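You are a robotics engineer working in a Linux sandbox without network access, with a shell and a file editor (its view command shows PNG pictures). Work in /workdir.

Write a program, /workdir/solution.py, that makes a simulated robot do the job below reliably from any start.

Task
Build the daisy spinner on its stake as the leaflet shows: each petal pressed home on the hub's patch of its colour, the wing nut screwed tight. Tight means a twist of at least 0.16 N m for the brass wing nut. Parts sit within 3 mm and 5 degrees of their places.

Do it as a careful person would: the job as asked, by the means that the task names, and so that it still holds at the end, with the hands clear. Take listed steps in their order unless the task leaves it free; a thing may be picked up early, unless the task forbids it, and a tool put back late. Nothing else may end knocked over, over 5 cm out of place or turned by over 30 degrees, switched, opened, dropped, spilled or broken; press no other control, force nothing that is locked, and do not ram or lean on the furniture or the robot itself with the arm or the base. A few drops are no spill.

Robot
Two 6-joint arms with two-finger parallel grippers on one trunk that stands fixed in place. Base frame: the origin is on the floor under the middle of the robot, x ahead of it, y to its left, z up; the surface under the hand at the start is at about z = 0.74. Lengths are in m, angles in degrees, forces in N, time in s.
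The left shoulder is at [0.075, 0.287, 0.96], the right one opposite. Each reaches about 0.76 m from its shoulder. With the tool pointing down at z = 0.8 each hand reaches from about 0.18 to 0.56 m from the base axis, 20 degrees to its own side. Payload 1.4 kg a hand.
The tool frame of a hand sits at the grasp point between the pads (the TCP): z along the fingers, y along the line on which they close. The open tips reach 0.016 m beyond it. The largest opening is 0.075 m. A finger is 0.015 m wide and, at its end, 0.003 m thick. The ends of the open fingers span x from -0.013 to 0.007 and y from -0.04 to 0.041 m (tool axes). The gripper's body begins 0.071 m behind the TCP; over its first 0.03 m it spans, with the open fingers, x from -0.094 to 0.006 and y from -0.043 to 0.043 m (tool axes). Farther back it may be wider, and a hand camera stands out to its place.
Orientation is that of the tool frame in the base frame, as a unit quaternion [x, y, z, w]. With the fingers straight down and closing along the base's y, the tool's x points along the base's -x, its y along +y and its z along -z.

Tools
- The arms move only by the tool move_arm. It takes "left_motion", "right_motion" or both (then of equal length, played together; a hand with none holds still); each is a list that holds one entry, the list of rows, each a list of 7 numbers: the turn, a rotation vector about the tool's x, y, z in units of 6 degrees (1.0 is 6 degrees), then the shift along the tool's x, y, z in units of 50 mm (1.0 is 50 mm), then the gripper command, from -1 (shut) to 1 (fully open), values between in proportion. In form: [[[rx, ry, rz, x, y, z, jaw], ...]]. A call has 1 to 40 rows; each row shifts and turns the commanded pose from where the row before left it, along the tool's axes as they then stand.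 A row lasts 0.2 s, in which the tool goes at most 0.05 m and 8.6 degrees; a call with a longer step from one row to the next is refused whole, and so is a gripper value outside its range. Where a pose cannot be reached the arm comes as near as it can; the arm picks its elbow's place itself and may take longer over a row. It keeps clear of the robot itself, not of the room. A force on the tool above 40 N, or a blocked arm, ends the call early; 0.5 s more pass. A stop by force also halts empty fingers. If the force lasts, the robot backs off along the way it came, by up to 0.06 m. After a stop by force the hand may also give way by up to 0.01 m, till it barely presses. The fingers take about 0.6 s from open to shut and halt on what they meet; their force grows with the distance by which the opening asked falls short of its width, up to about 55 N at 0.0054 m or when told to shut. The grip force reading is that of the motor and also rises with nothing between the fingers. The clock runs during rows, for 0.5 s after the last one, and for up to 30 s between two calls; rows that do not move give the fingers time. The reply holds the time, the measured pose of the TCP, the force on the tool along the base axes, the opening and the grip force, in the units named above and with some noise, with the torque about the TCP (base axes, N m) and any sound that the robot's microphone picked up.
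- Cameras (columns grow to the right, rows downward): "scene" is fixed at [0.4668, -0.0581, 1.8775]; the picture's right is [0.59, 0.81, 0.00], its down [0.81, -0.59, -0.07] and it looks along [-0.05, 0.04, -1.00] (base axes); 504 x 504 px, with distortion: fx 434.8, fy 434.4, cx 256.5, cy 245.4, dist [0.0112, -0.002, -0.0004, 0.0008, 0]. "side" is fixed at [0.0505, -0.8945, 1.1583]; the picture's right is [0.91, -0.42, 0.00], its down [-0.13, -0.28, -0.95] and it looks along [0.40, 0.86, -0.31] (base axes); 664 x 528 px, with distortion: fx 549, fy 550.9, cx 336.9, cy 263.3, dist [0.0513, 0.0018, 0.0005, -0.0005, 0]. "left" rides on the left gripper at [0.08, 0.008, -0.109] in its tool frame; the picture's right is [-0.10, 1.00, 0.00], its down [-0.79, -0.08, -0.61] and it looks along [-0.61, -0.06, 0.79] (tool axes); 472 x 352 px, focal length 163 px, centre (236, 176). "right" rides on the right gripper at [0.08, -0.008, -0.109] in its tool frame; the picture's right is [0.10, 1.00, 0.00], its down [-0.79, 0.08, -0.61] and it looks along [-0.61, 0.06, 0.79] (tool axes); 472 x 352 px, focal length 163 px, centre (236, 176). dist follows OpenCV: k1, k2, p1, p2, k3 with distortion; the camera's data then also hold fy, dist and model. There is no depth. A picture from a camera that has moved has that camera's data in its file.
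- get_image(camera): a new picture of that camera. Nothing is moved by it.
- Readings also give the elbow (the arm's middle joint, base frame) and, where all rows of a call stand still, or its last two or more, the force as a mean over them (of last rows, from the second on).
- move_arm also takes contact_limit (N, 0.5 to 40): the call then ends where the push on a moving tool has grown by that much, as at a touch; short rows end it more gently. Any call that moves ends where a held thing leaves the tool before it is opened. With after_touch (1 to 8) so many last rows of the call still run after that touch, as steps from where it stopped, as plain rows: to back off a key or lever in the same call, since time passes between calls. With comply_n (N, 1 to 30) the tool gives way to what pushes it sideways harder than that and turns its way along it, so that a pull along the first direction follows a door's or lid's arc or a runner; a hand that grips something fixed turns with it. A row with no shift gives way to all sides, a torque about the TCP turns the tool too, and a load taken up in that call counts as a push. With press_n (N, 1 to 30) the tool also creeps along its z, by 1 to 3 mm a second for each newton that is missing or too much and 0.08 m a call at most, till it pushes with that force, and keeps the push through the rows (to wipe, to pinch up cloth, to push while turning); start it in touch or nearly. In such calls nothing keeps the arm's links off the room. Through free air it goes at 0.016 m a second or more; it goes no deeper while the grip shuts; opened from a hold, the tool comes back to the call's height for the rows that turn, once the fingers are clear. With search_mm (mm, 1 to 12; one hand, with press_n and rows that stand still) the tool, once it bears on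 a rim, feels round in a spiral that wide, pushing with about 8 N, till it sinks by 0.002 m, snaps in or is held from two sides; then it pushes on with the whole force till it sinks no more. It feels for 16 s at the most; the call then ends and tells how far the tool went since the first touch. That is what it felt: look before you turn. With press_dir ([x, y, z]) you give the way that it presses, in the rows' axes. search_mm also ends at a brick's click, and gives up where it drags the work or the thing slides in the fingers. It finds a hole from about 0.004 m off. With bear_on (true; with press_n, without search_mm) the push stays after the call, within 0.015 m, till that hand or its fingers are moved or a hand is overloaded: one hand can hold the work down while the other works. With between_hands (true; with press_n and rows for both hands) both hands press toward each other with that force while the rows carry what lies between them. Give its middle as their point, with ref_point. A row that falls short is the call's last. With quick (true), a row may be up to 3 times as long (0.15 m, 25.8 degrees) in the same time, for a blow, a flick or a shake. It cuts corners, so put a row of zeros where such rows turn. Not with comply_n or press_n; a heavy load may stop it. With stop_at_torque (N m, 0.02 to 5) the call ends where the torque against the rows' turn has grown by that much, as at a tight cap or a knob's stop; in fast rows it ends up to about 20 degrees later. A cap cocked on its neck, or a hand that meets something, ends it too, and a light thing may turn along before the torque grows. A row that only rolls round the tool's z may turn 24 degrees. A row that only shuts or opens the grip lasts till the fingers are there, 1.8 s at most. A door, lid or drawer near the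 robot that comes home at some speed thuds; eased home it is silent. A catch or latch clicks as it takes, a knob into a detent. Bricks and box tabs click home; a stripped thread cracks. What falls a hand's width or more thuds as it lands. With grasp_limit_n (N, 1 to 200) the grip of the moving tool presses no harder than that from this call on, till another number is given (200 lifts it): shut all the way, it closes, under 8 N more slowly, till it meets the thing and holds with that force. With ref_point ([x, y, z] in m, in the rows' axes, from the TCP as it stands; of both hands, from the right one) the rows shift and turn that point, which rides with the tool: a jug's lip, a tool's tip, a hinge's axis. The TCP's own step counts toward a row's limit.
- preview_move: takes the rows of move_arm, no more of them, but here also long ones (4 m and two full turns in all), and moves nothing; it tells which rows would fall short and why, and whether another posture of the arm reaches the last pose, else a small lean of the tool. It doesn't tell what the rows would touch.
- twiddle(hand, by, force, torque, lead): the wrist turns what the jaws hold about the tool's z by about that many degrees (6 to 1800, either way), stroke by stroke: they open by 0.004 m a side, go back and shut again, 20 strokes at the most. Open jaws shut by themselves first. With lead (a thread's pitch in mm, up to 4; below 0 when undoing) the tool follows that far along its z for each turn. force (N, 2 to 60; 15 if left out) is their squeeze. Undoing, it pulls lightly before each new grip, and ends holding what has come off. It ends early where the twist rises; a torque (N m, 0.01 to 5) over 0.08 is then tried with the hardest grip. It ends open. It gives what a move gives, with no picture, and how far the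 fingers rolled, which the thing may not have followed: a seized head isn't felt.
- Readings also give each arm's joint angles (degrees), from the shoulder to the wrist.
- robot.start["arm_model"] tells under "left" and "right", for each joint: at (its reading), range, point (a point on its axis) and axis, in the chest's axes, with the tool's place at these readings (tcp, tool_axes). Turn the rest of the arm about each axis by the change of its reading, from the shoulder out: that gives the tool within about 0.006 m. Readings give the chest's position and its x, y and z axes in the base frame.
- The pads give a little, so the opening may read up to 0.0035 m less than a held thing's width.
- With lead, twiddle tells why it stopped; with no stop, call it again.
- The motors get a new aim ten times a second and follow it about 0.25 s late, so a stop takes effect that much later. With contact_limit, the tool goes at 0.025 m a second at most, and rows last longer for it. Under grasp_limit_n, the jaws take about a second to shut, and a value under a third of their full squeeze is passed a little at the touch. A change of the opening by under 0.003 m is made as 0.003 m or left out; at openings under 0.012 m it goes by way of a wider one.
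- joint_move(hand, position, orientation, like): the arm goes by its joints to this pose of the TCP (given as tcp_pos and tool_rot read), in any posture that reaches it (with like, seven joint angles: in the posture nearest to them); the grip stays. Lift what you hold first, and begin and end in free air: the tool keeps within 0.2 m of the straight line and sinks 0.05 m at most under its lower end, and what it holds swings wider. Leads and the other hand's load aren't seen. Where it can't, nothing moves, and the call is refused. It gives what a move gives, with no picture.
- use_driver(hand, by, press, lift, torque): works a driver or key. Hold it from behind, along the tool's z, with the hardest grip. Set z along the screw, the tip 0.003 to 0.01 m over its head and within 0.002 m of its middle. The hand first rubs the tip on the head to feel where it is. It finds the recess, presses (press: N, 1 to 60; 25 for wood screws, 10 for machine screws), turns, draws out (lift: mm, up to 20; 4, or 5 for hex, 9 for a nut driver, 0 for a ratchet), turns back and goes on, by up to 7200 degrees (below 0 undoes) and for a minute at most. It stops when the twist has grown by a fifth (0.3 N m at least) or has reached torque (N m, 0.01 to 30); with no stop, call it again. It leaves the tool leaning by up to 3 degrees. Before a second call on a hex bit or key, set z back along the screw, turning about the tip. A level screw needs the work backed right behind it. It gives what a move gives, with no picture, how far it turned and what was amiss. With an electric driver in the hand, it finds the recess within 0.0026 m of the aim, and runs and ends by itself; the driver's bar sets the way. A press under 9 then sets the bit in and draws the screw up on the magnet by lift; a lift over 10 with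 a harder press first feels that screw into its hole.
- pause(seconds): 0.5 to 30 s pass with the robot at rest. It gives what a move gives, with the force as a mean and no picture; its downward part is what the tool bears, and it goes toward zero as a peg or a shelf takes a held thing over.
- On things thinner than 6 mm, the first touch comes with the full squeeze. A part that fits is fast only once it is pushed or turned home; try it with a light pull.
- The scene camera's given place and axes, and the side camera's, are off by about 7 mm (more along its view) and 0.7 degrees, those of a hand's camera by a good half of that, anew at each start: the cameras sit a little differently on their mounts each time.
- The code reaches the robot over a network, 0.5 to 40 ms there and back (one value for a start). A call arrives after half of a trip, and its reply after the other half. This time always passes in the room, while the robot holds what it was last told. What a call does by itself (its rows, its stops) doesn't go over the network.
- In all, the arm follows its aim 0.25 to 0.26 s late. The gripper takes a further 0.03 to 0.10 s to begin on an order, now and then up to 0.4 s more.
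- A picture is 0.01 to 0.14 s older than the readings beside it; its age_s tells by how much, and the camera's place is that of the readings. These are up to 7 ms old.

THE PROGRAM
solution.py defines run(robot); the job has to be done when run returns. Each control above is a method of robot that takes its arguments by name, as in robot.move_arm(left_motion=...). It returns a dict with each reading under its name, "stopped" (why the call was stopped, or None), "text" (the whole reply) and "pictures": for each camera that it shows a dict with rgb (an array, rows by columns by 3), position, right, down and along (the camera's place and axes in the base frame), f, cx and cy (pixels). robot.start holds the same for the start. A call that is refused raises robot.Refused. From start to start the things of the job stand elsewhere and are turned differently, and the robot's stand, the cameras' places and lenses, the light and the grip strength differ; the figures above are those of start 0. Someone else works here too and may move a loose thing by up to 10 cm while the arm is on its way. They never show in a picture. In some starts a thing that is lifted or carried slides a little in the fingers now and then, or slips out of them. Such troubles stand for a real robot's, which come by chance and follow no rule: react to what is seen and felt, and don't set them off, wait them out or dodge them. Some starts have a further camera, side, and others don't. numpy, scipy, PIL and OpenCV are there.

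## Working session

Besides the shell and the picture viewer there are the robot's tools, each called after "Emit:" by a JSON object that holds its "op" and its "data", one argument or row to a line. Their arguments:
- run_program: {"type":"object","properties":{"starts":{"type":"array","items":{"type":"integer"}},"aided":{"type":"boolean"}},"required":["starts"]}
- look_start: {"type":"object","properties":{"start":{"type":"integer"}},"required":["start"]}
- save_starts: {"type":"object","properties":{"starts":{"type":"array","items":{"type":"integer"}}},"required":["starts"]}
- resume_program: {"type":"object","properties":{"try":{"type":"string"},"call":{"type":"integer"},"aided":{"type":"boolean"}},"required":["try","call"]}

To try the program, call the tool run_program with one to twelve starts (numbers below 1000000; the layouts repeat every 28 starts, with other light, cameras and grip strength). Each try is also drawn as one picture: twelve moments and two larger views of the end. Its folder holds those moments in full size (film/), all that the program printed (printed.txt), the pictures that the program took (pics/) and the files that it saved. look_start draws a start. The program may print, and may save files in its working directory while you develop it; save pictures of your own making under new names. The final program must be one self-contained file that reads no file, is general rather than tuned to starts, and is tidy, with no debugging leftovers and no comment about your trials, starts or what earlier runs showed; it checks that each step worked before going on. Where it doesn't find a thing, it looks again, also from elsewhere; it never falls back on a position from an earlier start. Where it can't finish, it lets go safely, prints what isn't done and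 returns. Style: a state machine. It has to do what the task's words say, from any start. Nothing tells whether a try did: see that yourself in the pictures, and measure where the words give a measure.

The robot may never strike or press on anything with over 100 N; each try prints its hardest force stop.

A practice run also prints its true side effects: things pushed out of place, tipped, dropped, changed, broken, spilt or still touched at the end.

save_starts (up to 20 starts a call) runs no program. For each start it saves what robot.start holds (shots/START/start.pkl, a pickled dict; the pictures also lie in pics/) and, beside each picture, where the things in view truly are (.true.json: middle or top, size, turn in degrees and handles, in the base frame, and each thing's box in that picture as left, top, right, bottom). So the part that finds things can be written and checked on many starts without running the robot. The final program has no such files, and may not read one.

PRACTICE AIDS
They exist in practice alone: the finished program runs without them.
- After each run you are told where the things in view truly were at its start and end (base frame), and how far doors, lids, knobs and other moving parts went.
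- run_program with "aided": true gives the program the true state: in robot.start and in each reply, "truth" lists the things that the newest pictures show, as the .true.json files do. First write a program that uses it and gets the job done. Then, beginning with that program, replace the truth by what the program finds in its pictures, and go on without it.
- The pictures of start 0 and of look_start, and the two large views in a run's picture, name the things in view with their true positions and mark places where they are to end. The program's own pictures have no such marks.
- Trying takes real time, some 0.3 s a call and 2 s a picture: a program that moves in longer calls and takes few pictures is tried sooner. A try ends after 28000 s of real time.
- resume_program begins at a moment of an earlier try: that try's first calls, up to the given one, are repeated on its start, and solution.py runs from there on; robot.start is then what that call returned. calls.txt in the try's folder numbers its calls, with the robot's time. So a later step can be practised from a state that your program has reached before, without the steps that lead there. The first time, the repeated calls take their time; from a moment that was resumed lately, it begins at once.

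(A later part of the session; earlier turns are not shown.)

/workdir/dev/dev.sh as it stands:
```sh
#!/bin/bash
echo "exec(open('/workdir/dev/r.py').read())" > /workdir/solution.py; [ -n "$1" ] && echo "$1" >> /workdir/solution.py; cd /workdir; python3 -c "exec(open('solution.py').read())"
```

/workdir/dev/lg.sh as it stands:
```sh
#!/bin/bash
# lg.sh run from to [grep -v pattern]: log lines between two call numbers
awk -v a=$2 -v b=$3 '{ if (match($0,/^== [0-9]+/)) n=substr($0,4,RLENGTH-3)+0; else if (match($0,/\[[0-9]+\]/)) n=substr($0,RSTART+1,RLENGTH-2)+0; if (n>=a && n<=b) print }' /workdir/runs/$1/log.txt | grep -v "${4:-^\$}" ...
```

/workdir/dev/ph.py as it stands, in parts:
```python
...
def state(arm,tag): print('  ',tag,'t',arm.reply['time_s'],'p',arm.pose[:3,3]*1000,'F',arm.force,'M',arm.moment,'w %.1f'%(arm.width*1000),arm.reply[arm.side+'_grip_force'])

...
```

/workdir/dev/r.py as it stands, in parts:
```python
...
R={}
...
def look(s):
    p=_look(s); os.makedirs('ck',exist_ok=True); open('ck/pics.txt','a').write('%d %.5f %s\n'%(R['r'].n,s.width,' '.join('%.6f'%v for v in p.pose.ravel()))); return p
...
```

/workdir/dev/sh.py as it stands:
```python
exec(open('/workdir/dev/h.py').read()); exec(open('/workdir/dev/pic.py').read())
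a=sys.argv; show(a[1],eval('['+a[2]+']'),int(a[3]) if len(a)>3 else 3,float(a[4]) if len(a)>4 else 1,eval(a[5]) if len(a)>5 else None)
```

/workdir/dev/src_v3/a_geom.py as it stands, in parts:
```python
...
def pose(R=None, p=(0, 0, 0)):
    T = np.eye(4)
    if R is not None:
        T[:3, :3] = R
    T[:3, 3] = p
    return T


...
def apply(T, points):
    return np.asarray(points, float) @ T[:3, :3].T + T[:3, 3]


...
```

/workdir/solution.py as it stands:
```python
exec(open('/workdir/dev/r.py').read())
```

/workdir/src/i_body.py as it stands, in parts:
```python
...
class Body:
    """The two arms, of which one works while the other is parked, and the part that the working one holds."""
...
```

View /workdir/runs/045_start24/film.png

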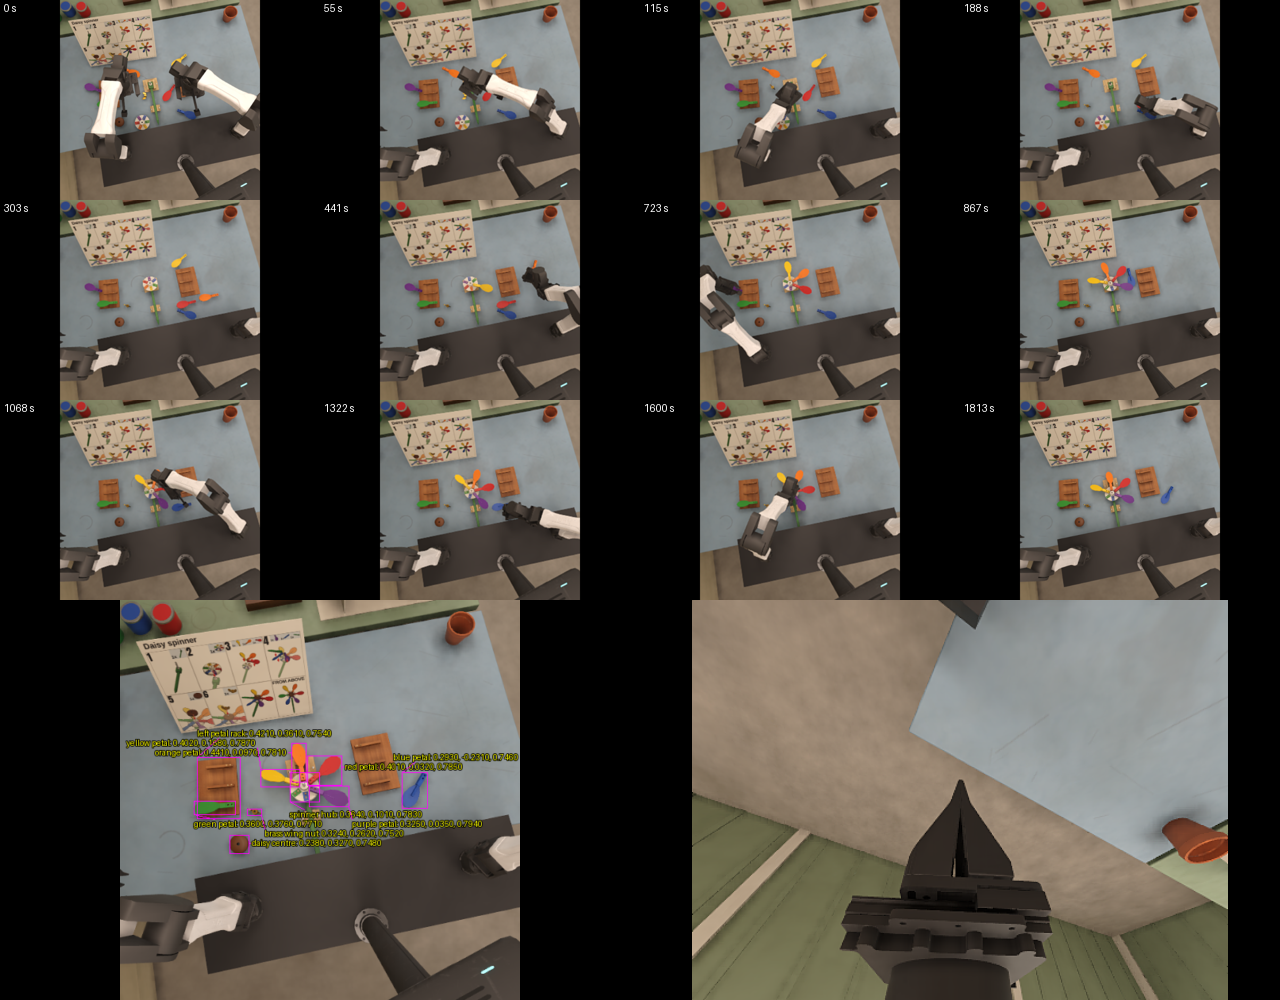

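```bash
cd /workdir; W=175 dev/lg.sh 045_start24 686 772 "update\|track" | sed 's/; the commanded.*//' | head -64; sed -n '700,740p' runs/045_start24/calls.txt | cut -c1-60 | awk '{printf "%s | ", $0; if (NR%3==0) print ""}'
```

```text
 [688] check_hold -> 0.6454 chg [0.1 0.9 -0.4 -0.2 0.1 -1.5] plan [0. -2.1 -0.1 -1.1 0.5 -2.1] w13.3
 [692] check_hold -> 0.8414 chg [0.2 2.5 -0.1 -0.3 -0. 1.9] plan [0.2 0.4 -0.2 -1.5 0.5 -0.2] w13.3
 [692] sight_seat -> [-171.5 -1. -1.3 393.4 108.7 789.7] rel [-0.3 2.5 -0.8 -1. 0.9 15.3]
 [694] check_hold -> 0.8497 chg [-0.3 0. -0.1 -0. 0.1 -0. ] plan [-0.1 0.4 -0.3 -1.5 0.6 -0.2] w13.3
 [694] sight_seat -> [-171.4 -1.2 -1. 393.2 108.6 789.7] rel [-0.8 0.2 -0.3 0.9 1.5 11.9]
 [698] settle x4 miss [0.3 0.9 -0.9] F[0. 1. -0.]
 [699] down miss [0.1 -0.6 0. ] F[-1. 0. 1.]
 [701] check_hold -> 0.8388 chg [-0.1 -0.1 0.4 0. -0.6 -0.2] plan [-0.2 0.3 0.1 -1.5 -0. -0.4] w13.3
 [701] sight_seat -> [-171.5 0.1 -0.5 392.1 108.7 789.6] rel [-0.7 0.6 0.4 -0.9 0.3 -1.5]
[706] build_petal: the left arm was stopped: out of reach
== 706 t920 cpu85 recover blue left
== 708 t923 cpu85 carry blue aside left
 [708] best_put left G(p-36 [2. -0. 7.] o22) True -> ([90. 0. -13. 257. -142. 741.6],[90. 0. -13. 257. -142. 741.6]) 
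 [713] grip 0 -> None w13.6
 [718] grip 0 -> None w13.6
[718] carry: there is no free way for the left arm
== 718 t927 cpu88 recover blue aside left
== 718 t927 cpu88 carry blue aside left
 [718] best_put left G(p-36 [2. -0. 7.] o22) True -> ([90. 0. 0. 259. -182. 744.5],[90. 0. -13. 259. -182. 741.6]) 
 [723] grip 0 -> None w13.6
 [728] grip 0 -> None w13.6
[728] carry: there is no free way for the left arm
== 728 t931 cpu90 recover blue aside left
== 728 t931 cpu90 carry blue aside left
 [728] best_put left G(p-36 [2. -0. 7.] o22) True -> ([90. 0. -13. 265. 178. 741.6],[90. 0. -13. 265. 178. 741.6]) 
 [731] check_hold -> 0.7626 chg [-0.4 22. -0.4 -5.4 0.4 1.7] plan [-0.6 22.3 -0.4 -6.9 0.3 1.3] w13.3
== 731 t939 cpu93 carry blue aside left
 [731] best_put left G(p-14 [5. -0. 7.] o22) True -> ([120. 0. 0. 279.5 -29.4 744.5],[120. 0. -13. 279.5 -29.4 741.6]) 
[736] carry: the left arm was stopped: out of reach
== 736 t942 cpu95 recover blue aside left
== 739 t946 cpu95 carry blue aside left
 [739] best_put left G(p-14 [5. -0. 7.] o22) True -> ([-150. 0. -13. 301.4 -28.5 741.6],[-150. 0. -13. 301.4 -28.5 741.6]) 
 [742] check_hold -> 0.8708 chg [0. -0.2 0.1 0.6 -0. 0.5] plan [-0.6 22.1 -0.3 -6.1 0.3 1.5] w13.3
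 [742] bare ((.,[-150.1 0.3 -13. 302.2 -28.7 792.6])) -> True 
 [744] down miss [-0.5 0.2 4.3] F[1. -1. 2.]
 [745] grip 0.021 -> None w21.5
== 746 t962 cpu97 choose blue aside left
== 746 t962 cpu97 study blue left
== 754 t980 cpu98 decide blue right
 [754] best_take [-147.1 0. -13. 296. -28.6 741.6] False -> (3.468,left,G(p-12 [0. 0. 5.] o28),[-147.1 0. -7. 296.4 -29.1 741.4]) 
== 754 t980 cpu98 take blue right
 [759] sight blue [-147.1 0. -13. 296. -28.6 741.6] -> [-148.1 3.7 -19.4 298.9 -25.2 747.2] 
 [761] sight blue [-148.1 3.7 -19.4 298.9 -25.2 747.2] -> [-148.1 4.1 -21.8 298.8 -25.1 747. ] 
 [762] down miss [0.7 -0.5 2. ] F[0. -0. -0.]
 [763] sight blue [-148.1 4.1 -21.8 298.8 -25.1 747. ] -> [-148.1 4.4 -22.1 298.6 -25. 747.1] 
 [764] grip 0 200 -> None w13.3
 [766] check_hold -> 0.8823 chg [0.6 -2.1 0.1 1.2 0.1 -1.9] plan [0.6 -2.1 0.1 1.7 0.1 -2.5] w13.3
== 766 t1000 cpu99 carry blue left
 [766] best_put left G(p-14 [-1. 0. 8.] o28) False -> ([-171.5 0.1 -0.5 392.1 108.7 789.6],None) 
== 766 t1000 cpu99 build_petal blue left
 [769] check_hold -> 0.8122 chg [0.1 0.1 -0.1 0. 0. -0. ] plan [0.8 -2. 0.1 1.7 0.1 -2.5] w13.3
 [772] check_hold -> 0.8453 chg [-0. -0.1 0. 0.1 0. 0.1] plan [0.8 -2.1 0.1 1.8 0.1 -2.5] w13.3
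[772] build_petal: the hub was not seen where it should be
== 772 t1005 cpu99 recover blue left
== 772 t1005 cpu99 carry blue aside left
 [772] best_put left G(p-14 [-1. 0. 8.] o28) True -> ([90. 0. -13. 265. 178. 741.6],[90. 0. -13. 265. 178. 741.6]) 
700 915.0 s move_arm | 701 915.0 s get_image | 702 916.2 s move_arm | 
703 917.3 s move_arm | 704 918.5 s move_arm | 705 919.6 s move_arm | 
706 920.3 s move_arm | 707 921.6 s move_arm | 708 923.0 s move_arm | 
709 925.5 s preview_move | 710 925.5 s preview_move | 711 925.5 s preview_move | 
712 925.5 s preview_move | 713 926.2 s move_arm | 714 926.3 s preview_move | 
715 926.3 s preview_move | 716 926.4 s preview_move | 717 926.4 s preview_move | 
718 927.1 s move_arm | 719 929.5 s preview_move | 720 929.5 s preview_move | 
721 929.5 s preview_move | 722 929.5 s preview_move | 723 930.3 s move_arm | 
724 930.3 s preview_move | 725 930.4 s preview_move | 726 930.4 s preview_move | 
727 930.4 s preview_move | 728 931.1 s move_arm | 729 933.5 s preview_move | 
730 939.2 s move_arm | 731 939.2 s get_image | 732 941.8 s preview_move | 
733 941.8 s preview_move | 734 941.8 s preview_move | 735 941.8 s preview_move | 
736 942.5 s move_arm | 737 943.8 s move_arm | 738 945.2 s move_arm | 
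739 946.5 s move_arm | 740 948.7 s preview_move | 
```

```bash
cd /workdir; python3 dev/sh.py 045_start24 694,701,731,742,769,772 3 1; grep -n "snap\|is on" runs/045_start24/log.txt | cut -c1-60 | head -12; grep -B3 "None snap" runs/045_start24/log.txt | grep sight_seat | cut -c1-130
```

```text
135:[190] the hub is on
176:   ! [246] None snap ['heard: snap']
180:[248] the yellow is on
362:   ! [454] None snap ['heard: snap']
363:[455] the orange is on
411:   ! [520] None snap ['heard: snap']
412:[521] the red is on
476:   ! [602] None snap ['heard: snap']
477:[603] the purple is on
901:[1133] build_petal: the blue petal did not snap home
950:[1201] build_petal: the blue petal did not snap home
   [240] sight_seat  -> [-175.4    1.    -0.7  394.3  107.6  789.1] rel [ 0.8 -1.6 -0.8  0.2  0.4  8.5]
   [453] sight_seat  -> [176.1   2.6  -0.3 394.5 115.  788.5] rel [-0.7  1.8  0.5 -1.3 -0.   1.7]
   [518] sight_seat  -> [-179.9    1.1   -1.3  393.5  113.7  788.6] rel [-0.2  1.6 -0.2 -0.7  0.   1. ]
   [601] sight_seat  -> [175.2   0.6  -2.5 393.3 113.5 788.9] rel [-0.1  0.8 -0.5 -0.6 -0.3  1.2]
```

View /workdir/view/a.png

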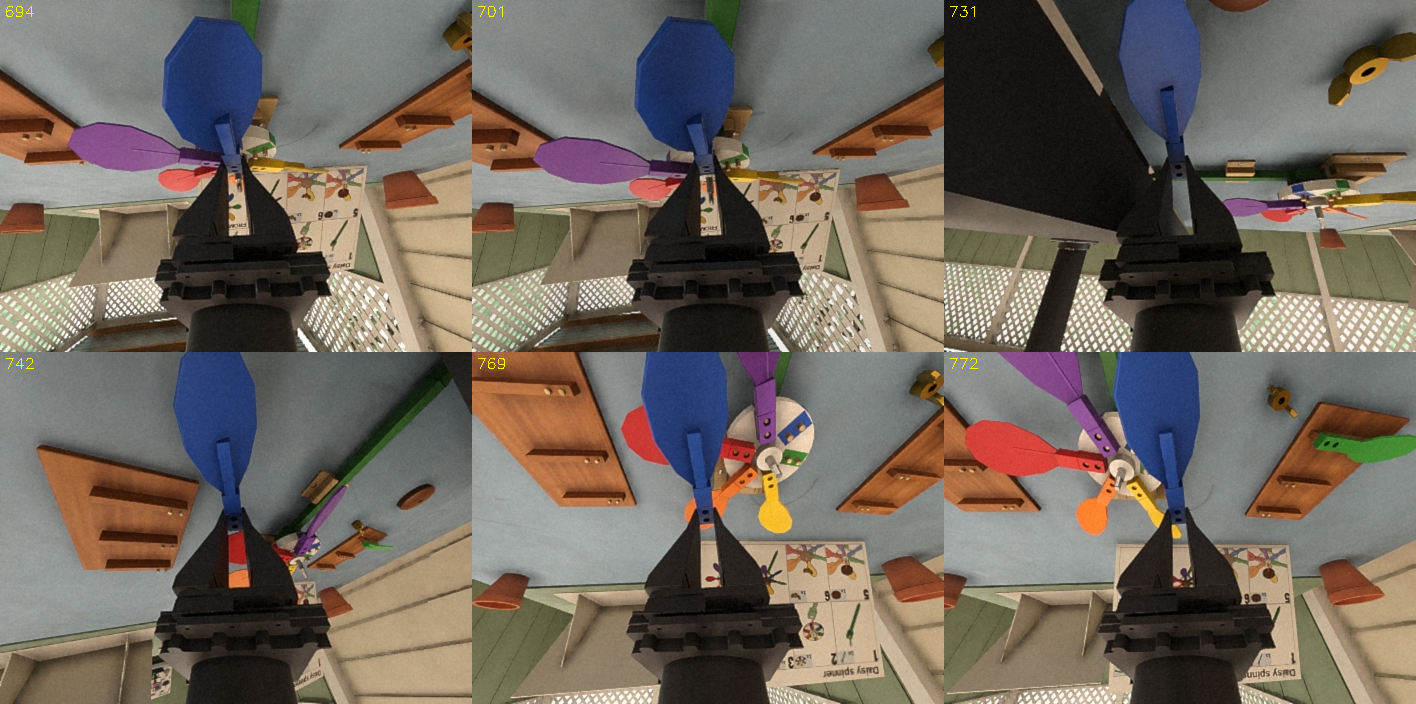

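```bash
cd /workdir; ls runs/045_start24/ck | sort -n | awk '$1+0>660 && $1+0<710' | tr '\n' ' '; cat > dev/p2.py <<'EOF'
_push=Arm.push
def push(s,poses,force):
    try: _push(s,poses,force)
    finally:
        _print('push',force[2],'miss',((apply(s.pose,TIP*Z)-apply(poses[-1],TIP*Z))*1000).round(1),'rot',tw(inv(poses[-1])@s.pose)[:3].round(1),'F',s.force.round(),'cmd',fmt(s.command),'q',(s.joints/DEG).round(), [l for l in s.reply['text'].split('\n') if not l.startswith(('left','right','chest','time'))][:3]); s.look()
Arm.push=push
_rise=Body.rise
def rise(s,*a):
    _rise(s,*a); _print('rise',fmt(s.arm.pose),'cmd',fmt(s.arm.command),fmt(s.arm.read_pose)); s.arm.look()
Body.rise=rise
STOP=lambda job,state: state.__name__=='carry' or state.__name__=='choose'
EOF

```

```text
662.pkl 668.pkl 682.pkl 706.pkl 708.pkl 
```

```bash
cd /workdir; cat >> dev/p2.py <<'EOF'
STOP=lambda job,state: R['r'].n>690 and state.__name__ in ('carry','choose')
RESUME=('045_start24',682)
EOF
dev/dev.sh "exec(open('/workdir/dev/p2.py').read())"
```

```text
(no output)
```

Emit:
{"op": "resume_program", "data": {
  "try": "045_start24",
  "call": 682,
  "aided": true
}}

```text
start 24: the program ran to its end; ended at 935 s after 61 calls; force stops 0; side effects: ds petal blue is still touched; picture: runs/046_start24/film.png
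truly, at the start (base frame, m): spinner hub middle [0.208, 0.193, 0.752], turned 86.0 degrees; daisy centre middle [0.238, 0.327, 0.748], turned 61.0 degrees; red petal middle [0.353, -0.002, 0.748], turned 134.0 degrees; orange petal middle [0.53, 0.205, 0.748], turned 174.0 degrees; yellow petal middle [0.543, -0.107, 0.748], turned 0.0 degrees; green petal middle [0.36, 0.376, 0.771], turned -96.0 degrees; blue petal middle [0.206, -0.079, 0.748], turned -2.0 degrees; purple petal middle [0.471, 0.451, 0.751], turned 120.0 degrees; brass wing nut middle [0.364, 0.151, 0.748], turned 166.0 degrees; spinner stake middle [0.307, 0.1, 0.787], turned -90.0 degrees; right petal rack middle [0.4, -0.13, 0.754], turned -90.0 degrees; left petal rack middle [0.421, 0.361, 0.754], turned 84.0 degrees; daisy spinner leaflet middle [0.704, 0.234, 0.873], turned -92.0 degrees
truly, at the end (base frame, m): spinner hub middle [0.374, 0.103, 0.788], turned -60.0 degrees; daisy centre middle [0.238, 0.327, 0.748], turned 61.0 degrees; red petal middle [0.412, 0.035, 0.795], turned -60.0 degrees; orange petal middle [0.451, 0.101, 0.798], turned -60.0 degrees; yellow petal middle [0.409, 0.171, 0.799], turned -57.0 degrees; green petal middle [0.36, 0.376, 0.771], turned -96.0 degrees; blue petal middle [0.296, 0.099, 0.79], turned 63.0 degrees; purple petal middle [0.335, 0.036, 0.792], turned -61.0 degrees; brass wing nut middle [0.324, 0.262, 0.752], turned -120.0 degrees; spinner stake middle [0.257, 0.1, 0.787], turned -89.0 degrees; right petal rack middle [0.4, -0.13, 0.754], turned -90.0 degrees; left petal rack middle [0.421, 0.361, 0.754], turned 84.0 degrees; daisy spinner leaflet middle [0.704, 0.234, 0.873], turned -92.0 degrees
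push -1.5 miss [ 0.1 -1.  -0.5] rot [0.1 0.4 0. ] F [ 1. -1. -0.] cmd [-173.5   37.5  175.5  385.8   98.7  807.2] q [-40.  24.  31.  10.  29. -43.] []
push -7.0 miss [-0.9 -0.5 -1.5] rot [-0.   0.6  0.2] F [ 2. -0.  3.] cmd [-175.8   33.3  172.6  368.1  108.4  790.6] q [-40.  24.  31.  10.  29. -43.] []
push -14.0 miss [-2.5 -0.4 -2.9] rot [0.2 0.6 0.2] F [ 1. -0. 11.] cmd [-177.2   27.8  169.6  344.6  121.1  772. ] q [-41.  24.  32.  10.  29. -43.] []
push -21.0 miss [-4.1  0.9 -4.3] rot [-0.1  1.   0.5] F [ 1. -0. 14.] cmd [-178.7   22.1  166.5  325.1  136.7  759.1] q [-40.  24.  32.  10.  29. -43.] []
push -28.0 miss [-6.7  2.9 -7. ] rot [-0.4  1.3  0.7] F [ 1.  0. 20.] cmd [-178.8   17.1  164.5  302.   148.4  746. ] q [-40.  25.  32.  10.  29. -43.] []
push -35.0 miss [-7.   3.  -7.6] rot [-0.5  1.4  0.6] F [ 1. -0. 21.] cmd [-172.9   36.   175.6  380.7   99.1  798.4] q [-40.  25.  32.  10.  29. -43.] []
[712] build_petal: the left arm was stopped: out of reach
rise [-174.2   28.9  176.4  365.1  112.3  805.6] cmd [-172.6   37.2  176.2  386.8   98.5  842.9] [-174.3   29.5  174.3  371.2  102.2  803.5]
rise [-176.1   20.   175.6  341.   114.4  806.5] cmd [-174.1   31.   175.1  376.3  100.3  848.5] [-176.1   20.6  173.4  347.1  104.7  804.4]
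[723] put_away: there is no free way for the left arm
[733] put_away: there is no free way for the left arm
[734] lay_down: the left arm was stopped: out of reach
rise [-178.    15.   174.9  330.5  116.   805.6] cmd [-177.4   20.8  173.6  347.4  103.   842.6] [-178.    15.5  172.6  336.6  106.5  803.8]
[743] park: there is no free way for the left arm
[743] not done: not built in are blue, green, centre, nut
cpu 7 mem 180
```

```bash
cd /workdir; grep get_image runs/046_start24/calls.txt | tail -16 | awk '{printf "%s ",$1}'; echo; ls runs/046_start24/pics | head -40 | tr '\n' ' '; grep -E "sight_seat|down|settle" runs/046_start24/log.txt | cut -c1-130
```

```text
679 682 685 688 692 694 701 702 704 706 708 710 712 714 716 740 
   [692] sight_seat  -> [-171.6   -1.    -1.   393.8  108.9  789.6] rel [-0.3  2.6 -0.2 -0.4  1.6 14.9]
   [694] sight_seat  -> [-171.3   -1.1   -1.2  393.2  108.6  789.8] rel [ 0.2  0.4 -0.6  0.2  1.8 12.4]
   [698] settle x4 miss [-0.7  1.1 -0.2] F[ 1. -0. -2.]
   [699] down miss [-0.  -1.3  0. ] F[-0. -0.  1.]
   [702] sight_seat  -> [-170.7    0.    -0.7  392.8  108.1  789.6] rel [-0.7  0.6 -0.6 -0.3  0.3 -1.6]
== 733 t931 cpu7 lay_down blue aside left
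[734] lay_down: the left arm was stopped: out of reach
```

```bash
cd /workdir; python3 - <<'EOF'
import cv2,numpy as np
ims=[cv2.resize(cv2.imread(f'runs/046_start24/pics/{n}_left.png')[95:205,170:310],None,fx=3.3,fy=3.3,interpolation=cv2.INTER_CUBIC) for n in (747,755,757,759,761,763)]
cv2.imwrite('view/a.png',np.vstack([np.hstack(ims[:3]),np.hstack(ims[3:])]))
EOF
sed -n '/^def petal_shape/,/^def centre_shape/p;/^def hub_shape/,/^def petal_shape/p' src/d_things.py
```

```text
def hub_shape():
    """The origin is under its middle, and x points to the red patch."""
    shape = Shape().drum(44.2, 0, 11.8, 48, paint='').drum(12.1, 11.8, 23.8, paint='').mark(ring(4.2, 23.8, 12))
    shape.patches.append((shape.corners[0], 'white'))
    for colour, angle in PATCHES.items():
        R = rot(Z * angle * DEG)
        shape.mark(rectangle(16.6, 42.8, -8, 8, 12) @ R.T, colour)
        for radius in (23.55, 34.6):
            shape.drum(2.5, 11.8, 19.6, 8, radius * R[:2, 0], paint='')
    return shape.done(2)


def petal_shape(colour):
def petal_shape(colour):
    """The origin is under the root, between its two holes, and x points along the blade."""
    shape = Shape().box(-11.9, 33, -6.9, 6.9, 0, 11.5, colour)
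    for x in (-5.5, 5.5):
        shape.mark(ring(2.87, 11.5, 10, (x, 0)))
    half = [(33.1, 7.4), (48.4, 17), (70.3, 23.55), (90.3, 22), (104.2, 13.1), (109.8, 0.8)]
    blade = np.array(half + [(x, -y) for x, y in half[::-1]])
    faces = [np.column_stack([blade, np.full(len(blade), z)]) @ rot(X * 27.7 * DEG).T + 7.2 * Z for z in (-0.9, 0.9)]
    return shape.loft(*faces, paint=colour).done()


def centre_shape():
```

View /workdir/view/a.png

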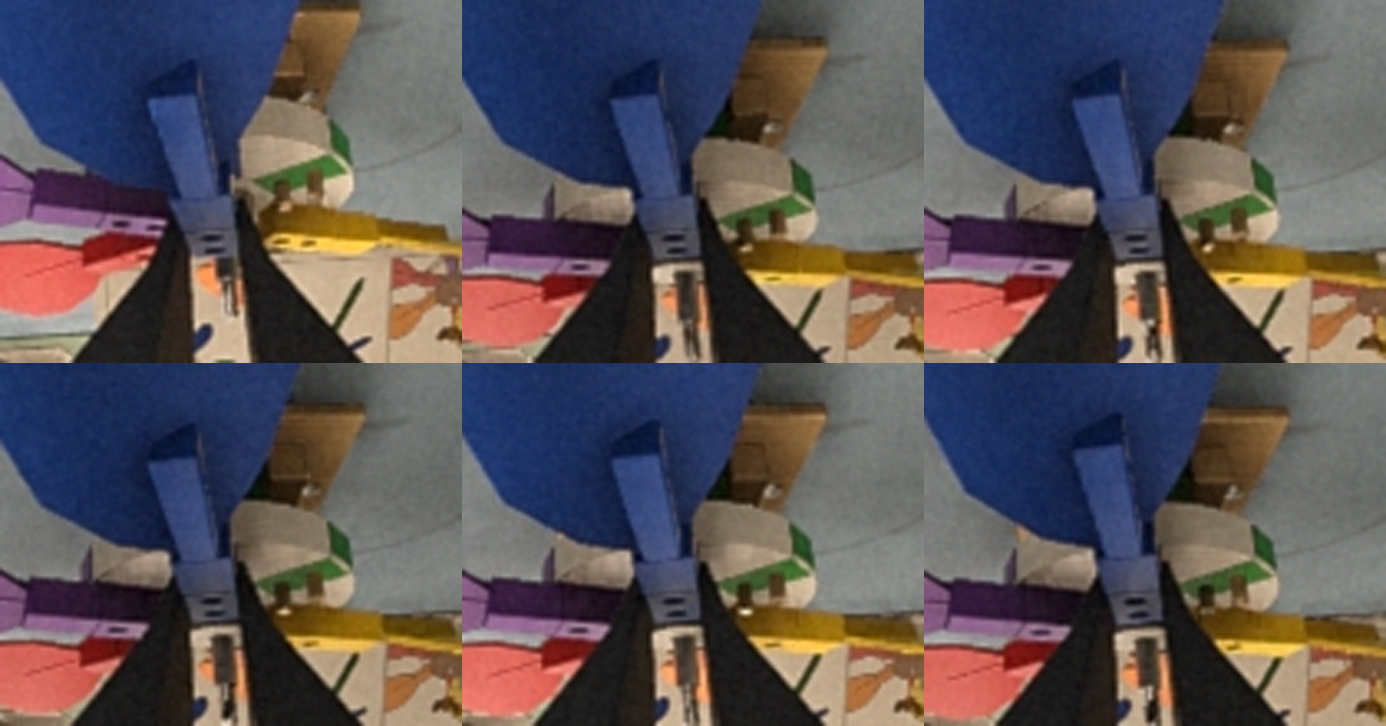

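```bash
cd /workdir
sed -n 1,129p src/c_shape.py; sed -n 105,160p src/e_vision.py; sed -n 1,30p src/b_kin.py; sed -n 26,33p src/d_things.py
```

```text
# ------------------------------------------------------------------ shapes

def ring(radius, z, sides=24, at=(0, 0)):
    a = np.arange(sides) * 2 * math.pi / sides
    return np.column_stack([at[0] + radius * np.cos(a), at[1] + radius * np.sin(a), np.full(sides, z)])


def rectangle(x0, x1, y0, y1, z):
    return np.array([[x0, y0, z], [x1, y0, z], [x1, y1, z], [x0, y1, z]], float)


class Shape:
    """A thing made of convex pieces (given in mm), with points strung along its edges.

    A piece's paint names its colour; '' is any colour, and None means that
    its edges are not looked for.
    """

    def __init__(self):
        self.pieces, self.corners, self.lines, self.patches = [], [], [], []

    def loft(self, *sections, paint=None):
        """Pieces between polygons that follow each other."""
        walls = []
        for A, B in zip(sections, sections[1:]):
            both = np.vstack([A, B])
            A2, B2 = np.roll(A, -1, 0), np.roll(B, -1, 0)
            caps = [np.cross(Q - Q.mean(0), np.roll(Q, -1, 0) - Q.mean(0)).sum(0) for Q in (A, B)]
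            normals = unit(np.vstack([np.cross(B2 - A, B - A2), caps]))
            middles = np.vstack([(A + B + A2 + B2) / 4, A.mean(0), B.mean(0)])
            normals *= np.sign(np.sum(normals * (middles - both.mean(0)), 1))[:, None]
            self.pieces.append(np.column_stack([normals, (normals @ both.T).max(1) * MM]))
            self.corners.append(both * MM)
            self.patches.append((both * MM, paint))
            walls.append(normals)
        if paint is not None:
            count = len(sections[0])
            faces = [[walls[0][-2]] * count] + walls + [[walls[-1][-1]] * count]
            for k, Q in enumerate(sections):
                for i in range(count):
                    edges = [(Q[(i + 1) % count], faces[k + 1][i])]
                    edges += [(sections[k - 1][i], faces[k][(i - 1) % count])] if k else []
                    for end, face in edges:
                        self.lines.append((Q[i], end, faces[k][i], face, faces[k][i] + face, paint, False))
        return self

    def box(self, x0, x1, y0, y1, z0, z1, paint=None):
        return self.loft(rectangle(x0, x1, y0, y1, z0), rectangle(x0, x1, y0, y1, z1), paint=paint)

    def drum(self, radius, z0, z1, sides=24, at=(0, 0), paint=None):
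        return self.loft(ring(radius, z0, sides, at), ring(radius, z1, sides, at), paint=paint)

    def mark(self, polygon, paint='', normal=Z):
        """The outline of a patch or a hole on a face."""
        self.patches.append((polygon * MM, paint))
        for a, b in zip(polygon, np.roll(polygon, -1, 0)):
            self.lines.append((a, b, normal, normal, (a + b) / 2 - polygon.mean(0), paint, True))
        return self

    def add(self, other, T):
        """All of another shape, at a pose."""
        R, p = T[:3, :3], T[:3, 3]
        for planes in other.pieces:
            self.pieces.append(np.column_stack([planes[:, :3] @ R.T, planes[:, 3] + planes[:, :3] @ R.T @ p]))
        self.corners += [apply(T, corners) for corners in other.corners]
        self.patches += [(apply(T, corners), paint) for corners, paint in other.patches]
        self.lines += [(R @ a + p / MM, R @ b + p / MM, R @ n1, R @ n2, R @ out, *rest) for a, b, n1, n2, out, *rest in other.lines]
        return self

    def done(self, spacing=1.5):
        self.planes = np.vstack(self.pieces)
        self.starts = np.cumsum([0] + [len(p) for p in self.pieces[:-1]])
        self.hull = np.vstack(self.corners)
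        self.middle = (self.hull.min(0) + self.hull.max(0)) / 2
        self.colours = sorted({paint for _, paint in self.patches if paint})
        self.radius = np.linalg.norm(self.hull - self.middle, axis=1).max()
        if self.lines:
            a, b, *rest = (np.array(column) for column in zip(*self.lines))
            counts = np.maximum(1, np.round(np.linalg.norm(b - a, axis=1) / spacing)).astype(int)
            line = np.repeat(np.arange(len(a)), counts)
            part = np.concatenate([(np.arange(k) + 0.5) / k for k in counts])[:, None]
            self.points, self.along = (a[line] + (b - a)[line] * part) * MM, unit(b - a)[line]
            self.n1, self.n2, self.outward, self.paints, self.marked = (column[line] for column in rest)
            self.creased = np.sum(self.n1 * self.n2, 1) < 0.6
        return self

    def cloud(self, spacing):
        """Points spread over the shape's pieces, this many mm apart at the most."""
        points = []
        for corners in self.corners:
            A, B = np.split(corners, 2)
            for s in np.linspace(0, 1, 2 + int(np.linalg.norm(A - B, axis=1).max() / MM / spacing)):
                section = A + s * (B - A)
                for polygon in [section] + [section / 2 + section.mean(0) / 2] * (s in (0, 1)):
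                    for a, b in zip(polygon, np.roll(polygon, -1, 0)):
                        points.append(np.linspace(a, b, 1 + int(np.linalg.norm(a - b) / MM / spacing), endpoint=False))
        points = np.vstack(points)
        return points[np.unique(np.round(points / (0.5 * spacing * MM)), axis=0, return_index=True)[1]]

    def distance(self, points):
        """How far points lie outside of the shape at least (below 0: inside)."""
        beyond = points @ self.planes[:, :3].T - self.planes[:, 3]
        return np.maximum.reduceat(beyond, self.starts, axis=1).min(1)

    def hides(self, eye, points, grown=-0.05 * MM, skin=0.4 * MM):
        """Which points the shape hides from the eye."""
        rays = points - eye
        length = np.linalg.norm(rays, axis=1)
        rays /= length[:, None]
        hidden = np.zeros(len(points), bool)
        near = np.linalg.norm(np.cross(rays, self.middle - eye), axis=1) < self.radius + grown
        if near.any():
            slope = (rays[near] @ self.planes[:, :3].T).astype(np.float32) + np.float32(1e-12)
            at = (self.planes[:, 3] + grown - self.planes[:, :3] @ eye).astype(np.float32) / slope
            enter = np.maximum.reduceat(np.where(slope < 0, at, 0), self.starts, axis=1)
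            leave = np.minimum.reduceat(np.where(slope > 0, at, 9), self.starts, axis=1)
            hidden[near] = ((enter < leave) & (enter < length[near, None] - skin)).any(1)
        return hidden

    def edges_seen(self, eye):
        """The edge points that show from the eye, and which of them bound a colour."""
        view = unit(eye - self.points)
        f1, f2 = np.sum(view * self.n1, 1), np.sum(view * self.n2, 1)
        outline = (f1 > 0) != (f2 > 0)
        k = np.flatnonzero(outline | ((f1 > 0.15) & (f2 > 0.15) & (self.creased | self.marked)))
        k = k[~self.hides(eye, self.points[k])]
        return k, (outline | self.marked)[k] & (self.paints[k] != '')


def sample(image, pixels, how=cv2.INTER_LINEAR):
    pixels = pixels.astype(np.float32)
    return cv2.remap(image, pixels[..., 0], pixels[..., 1], how, borderMode=cv2.BORDER_REPLICATE)


class Edges:
    """The edge points of a shape that should show in a picture, and the search for them across the edge."""

    def __init__(self, shape, T, picture, blockers=(), coloured=False):
        k, bounds = shape.edges_seen(apply(inv(T), picture.pose[:3, 3]))
        self.possible = int(bounds.sum())
        if coloured:
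            k = k[bounds]
        k = k[picture.shows(apply(T, shape.points[k]), blockers)]
        self.picture, self.points, self.paints = picture, shape.points[k], shape.paints[k]
        self.pixels = picture.project(apply(T, self.points))
        self.along = unit(picture.project(apply(T, self.points + 1e-4 * shape.along[k])) - self.pixels)
        outward = picture.project(apply(T, self.points + 1e-4 * unit(shape.outward[k]))) - self.pixels
        self.across = self.along[:, ::-1] * (1, -1)
        self.across *= np.where(np.sum(self.across * outward, 1) < 0, -1, 1)[:, None]

    def lines(self, steps, aside=0.0):
        return self.pixels[:, None] + steps[:, None] * self.across[:, None] + aside * self.along[:, None]

    def colour_along(self, steps):
        shares = np.zeros((len(self.points), len(steps)), np.float32)
        lines = self.lines(steps)
        for paint in set(self.paints):
            shares[self.paints == paint] = sample(self.picture.share(paint), lines[self.paints == paint])
        return shares

    def find_colour_ends(self, reach):
        """Offsets to where each point's paint ends, and their weights."""
        steps = np.arange(-reach - 2, reach + 2.1, 0.5)
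        shares = self.colour_along(steps)
        fall = (shares[:, :-8] + shares[:, 2:-6] - shares[:, 6:-2] - shares[:, 8:]) / 2
        fall = fall + (shares[:, 3:-5] - shares[:, 5:-3]) / 4
        best = (fall * np.exp(-0.5 * (steps[4:-4] / reach) ** 2)).argmax(1)
        return steps[4:-4][best], ramp(fall[np.arange(len(best)), best], 0.45, 0.4)

    def find_contrasts(self, reach):
        """Offsets to the nearest clear contrast, finer than a pixel, and their weights."""
        steps = np.arange(-reach - 1, reach + 1.01, 0.25)
        colours = sum(sample(self.picture.rgb, self.lines(steps, aside), cv2.INTER_CUBIC) for aside in (-0.5, 0.5))
        slope = 2 * np.linalg.norm(ndimage.gaussian_filter1d(colours, 2.0, axis=1, order=1), axis=2)
        before, at, after = slope[:, :-2], slope[:, 1:-1], slope[:, 2:]
        peaks = (at >= before) & (at > after) & (at > 5) & (abs(steps[1:-1]) <= reach)
        merit = peaks * np.sqrt(at) * np.exp(-2 * (steps[1:-1] / reach) ** 2)
        best = (np.arange(len(merit)), merit.argmax(1))
        fine = 0.125 * (before[best] - after[best]) / np.minimum(before[best] - 2 * at[best] + after[best], -1e-6)
        return steps[1:-1][best[1]] + np.clip(fine, -0.2, 0.2), peaks[best] * np.minimum(1, at[best] / 25)


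COARSE, FINE = (10, 7, 5, 4), (2.5, 1.75, 1.5)
TRUSTED_POINTS = 300

# -------------------------------------------------------------- kinematics
# Joints here: turret, shoulder, elbow, wrist pitch, wrist swing, roll; all
# zero with the upper arm upright and the forearm and tool pointing ahead.

SIDES = {'left': 1, 'right': -1}
TURRET = np.array([0.06, 0.3, 0.96])
SHOULDER_OUT, UPPER_ARM, FOREARM, WRIST = 0.02, 0.264, (0.245, 0.06), 0.074
WRIST_TO_TCP = np.array([0.044, 0.0, 0.1663])
TOOL_AT_ZERO = np.array([[0.0, 0, 1], [0, 1, 0], [-1, 0, 0]])
LOW = np.radians([-145, -85, -66, -85, -80, -115])
HIGH = np.radians([145, 115, 82, 85, 80, 115])
HOME, LONGEST_SPAN = np.radians([0, 10, 0, 80, 0, 0]), 0.512


def links(side, q):
    """Each joint's place and axis, and the tool's pose."""
    R = rot(Z * q[0])
    places = [TURRET * (1, SIDES[side], 1)]
    axes = [Z, R[:, 1], R[:, 1], R[:, 1]]
    places.append(places[-1] + R[:, 0] * SHOULDER_OUT)
    for angle, link in zip(q[1:4], ((0, 0, UPPER_ARM), (FOREARM[0], 0, FOREARM[1]), (WRIST, 0, 0))):
        R = R @ rot(Y * angle)
        places.append(places[-1] + R @ link)
    axes.append(R[:, 2])
    R = R @ rot(Z * q[4])
    axes.append(R[:, 0])
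    places.append(places[-1])
    R = R @ rot(X * q[5]) @ TOOL_AT_ZERO
    return np.array(places), np.array(axes), pose(R, places[-1] + R @ WRIST_TO_TCP)

def palm_shape(opening):
    """The hand without its fingers: rail, wrist and camera."""
    half = max(45, opening / MM / 2 + 26)
    shape = Shape().box(-95, 8, -half, half, -76, -62).box(-95, 8, -46, 46, -101, -76).drum(36, -200, -101, 8, (-44, 0))
    camera = Shape().box(-12.5, 12.5, -22, 22, -12.5, 12.5)
    return shape.box(-15, 80, -14, 14, -133, -121).add(camera, shift(0.093, 0, -0.127) @ turn(Y, -38 * DEG)).done()
```

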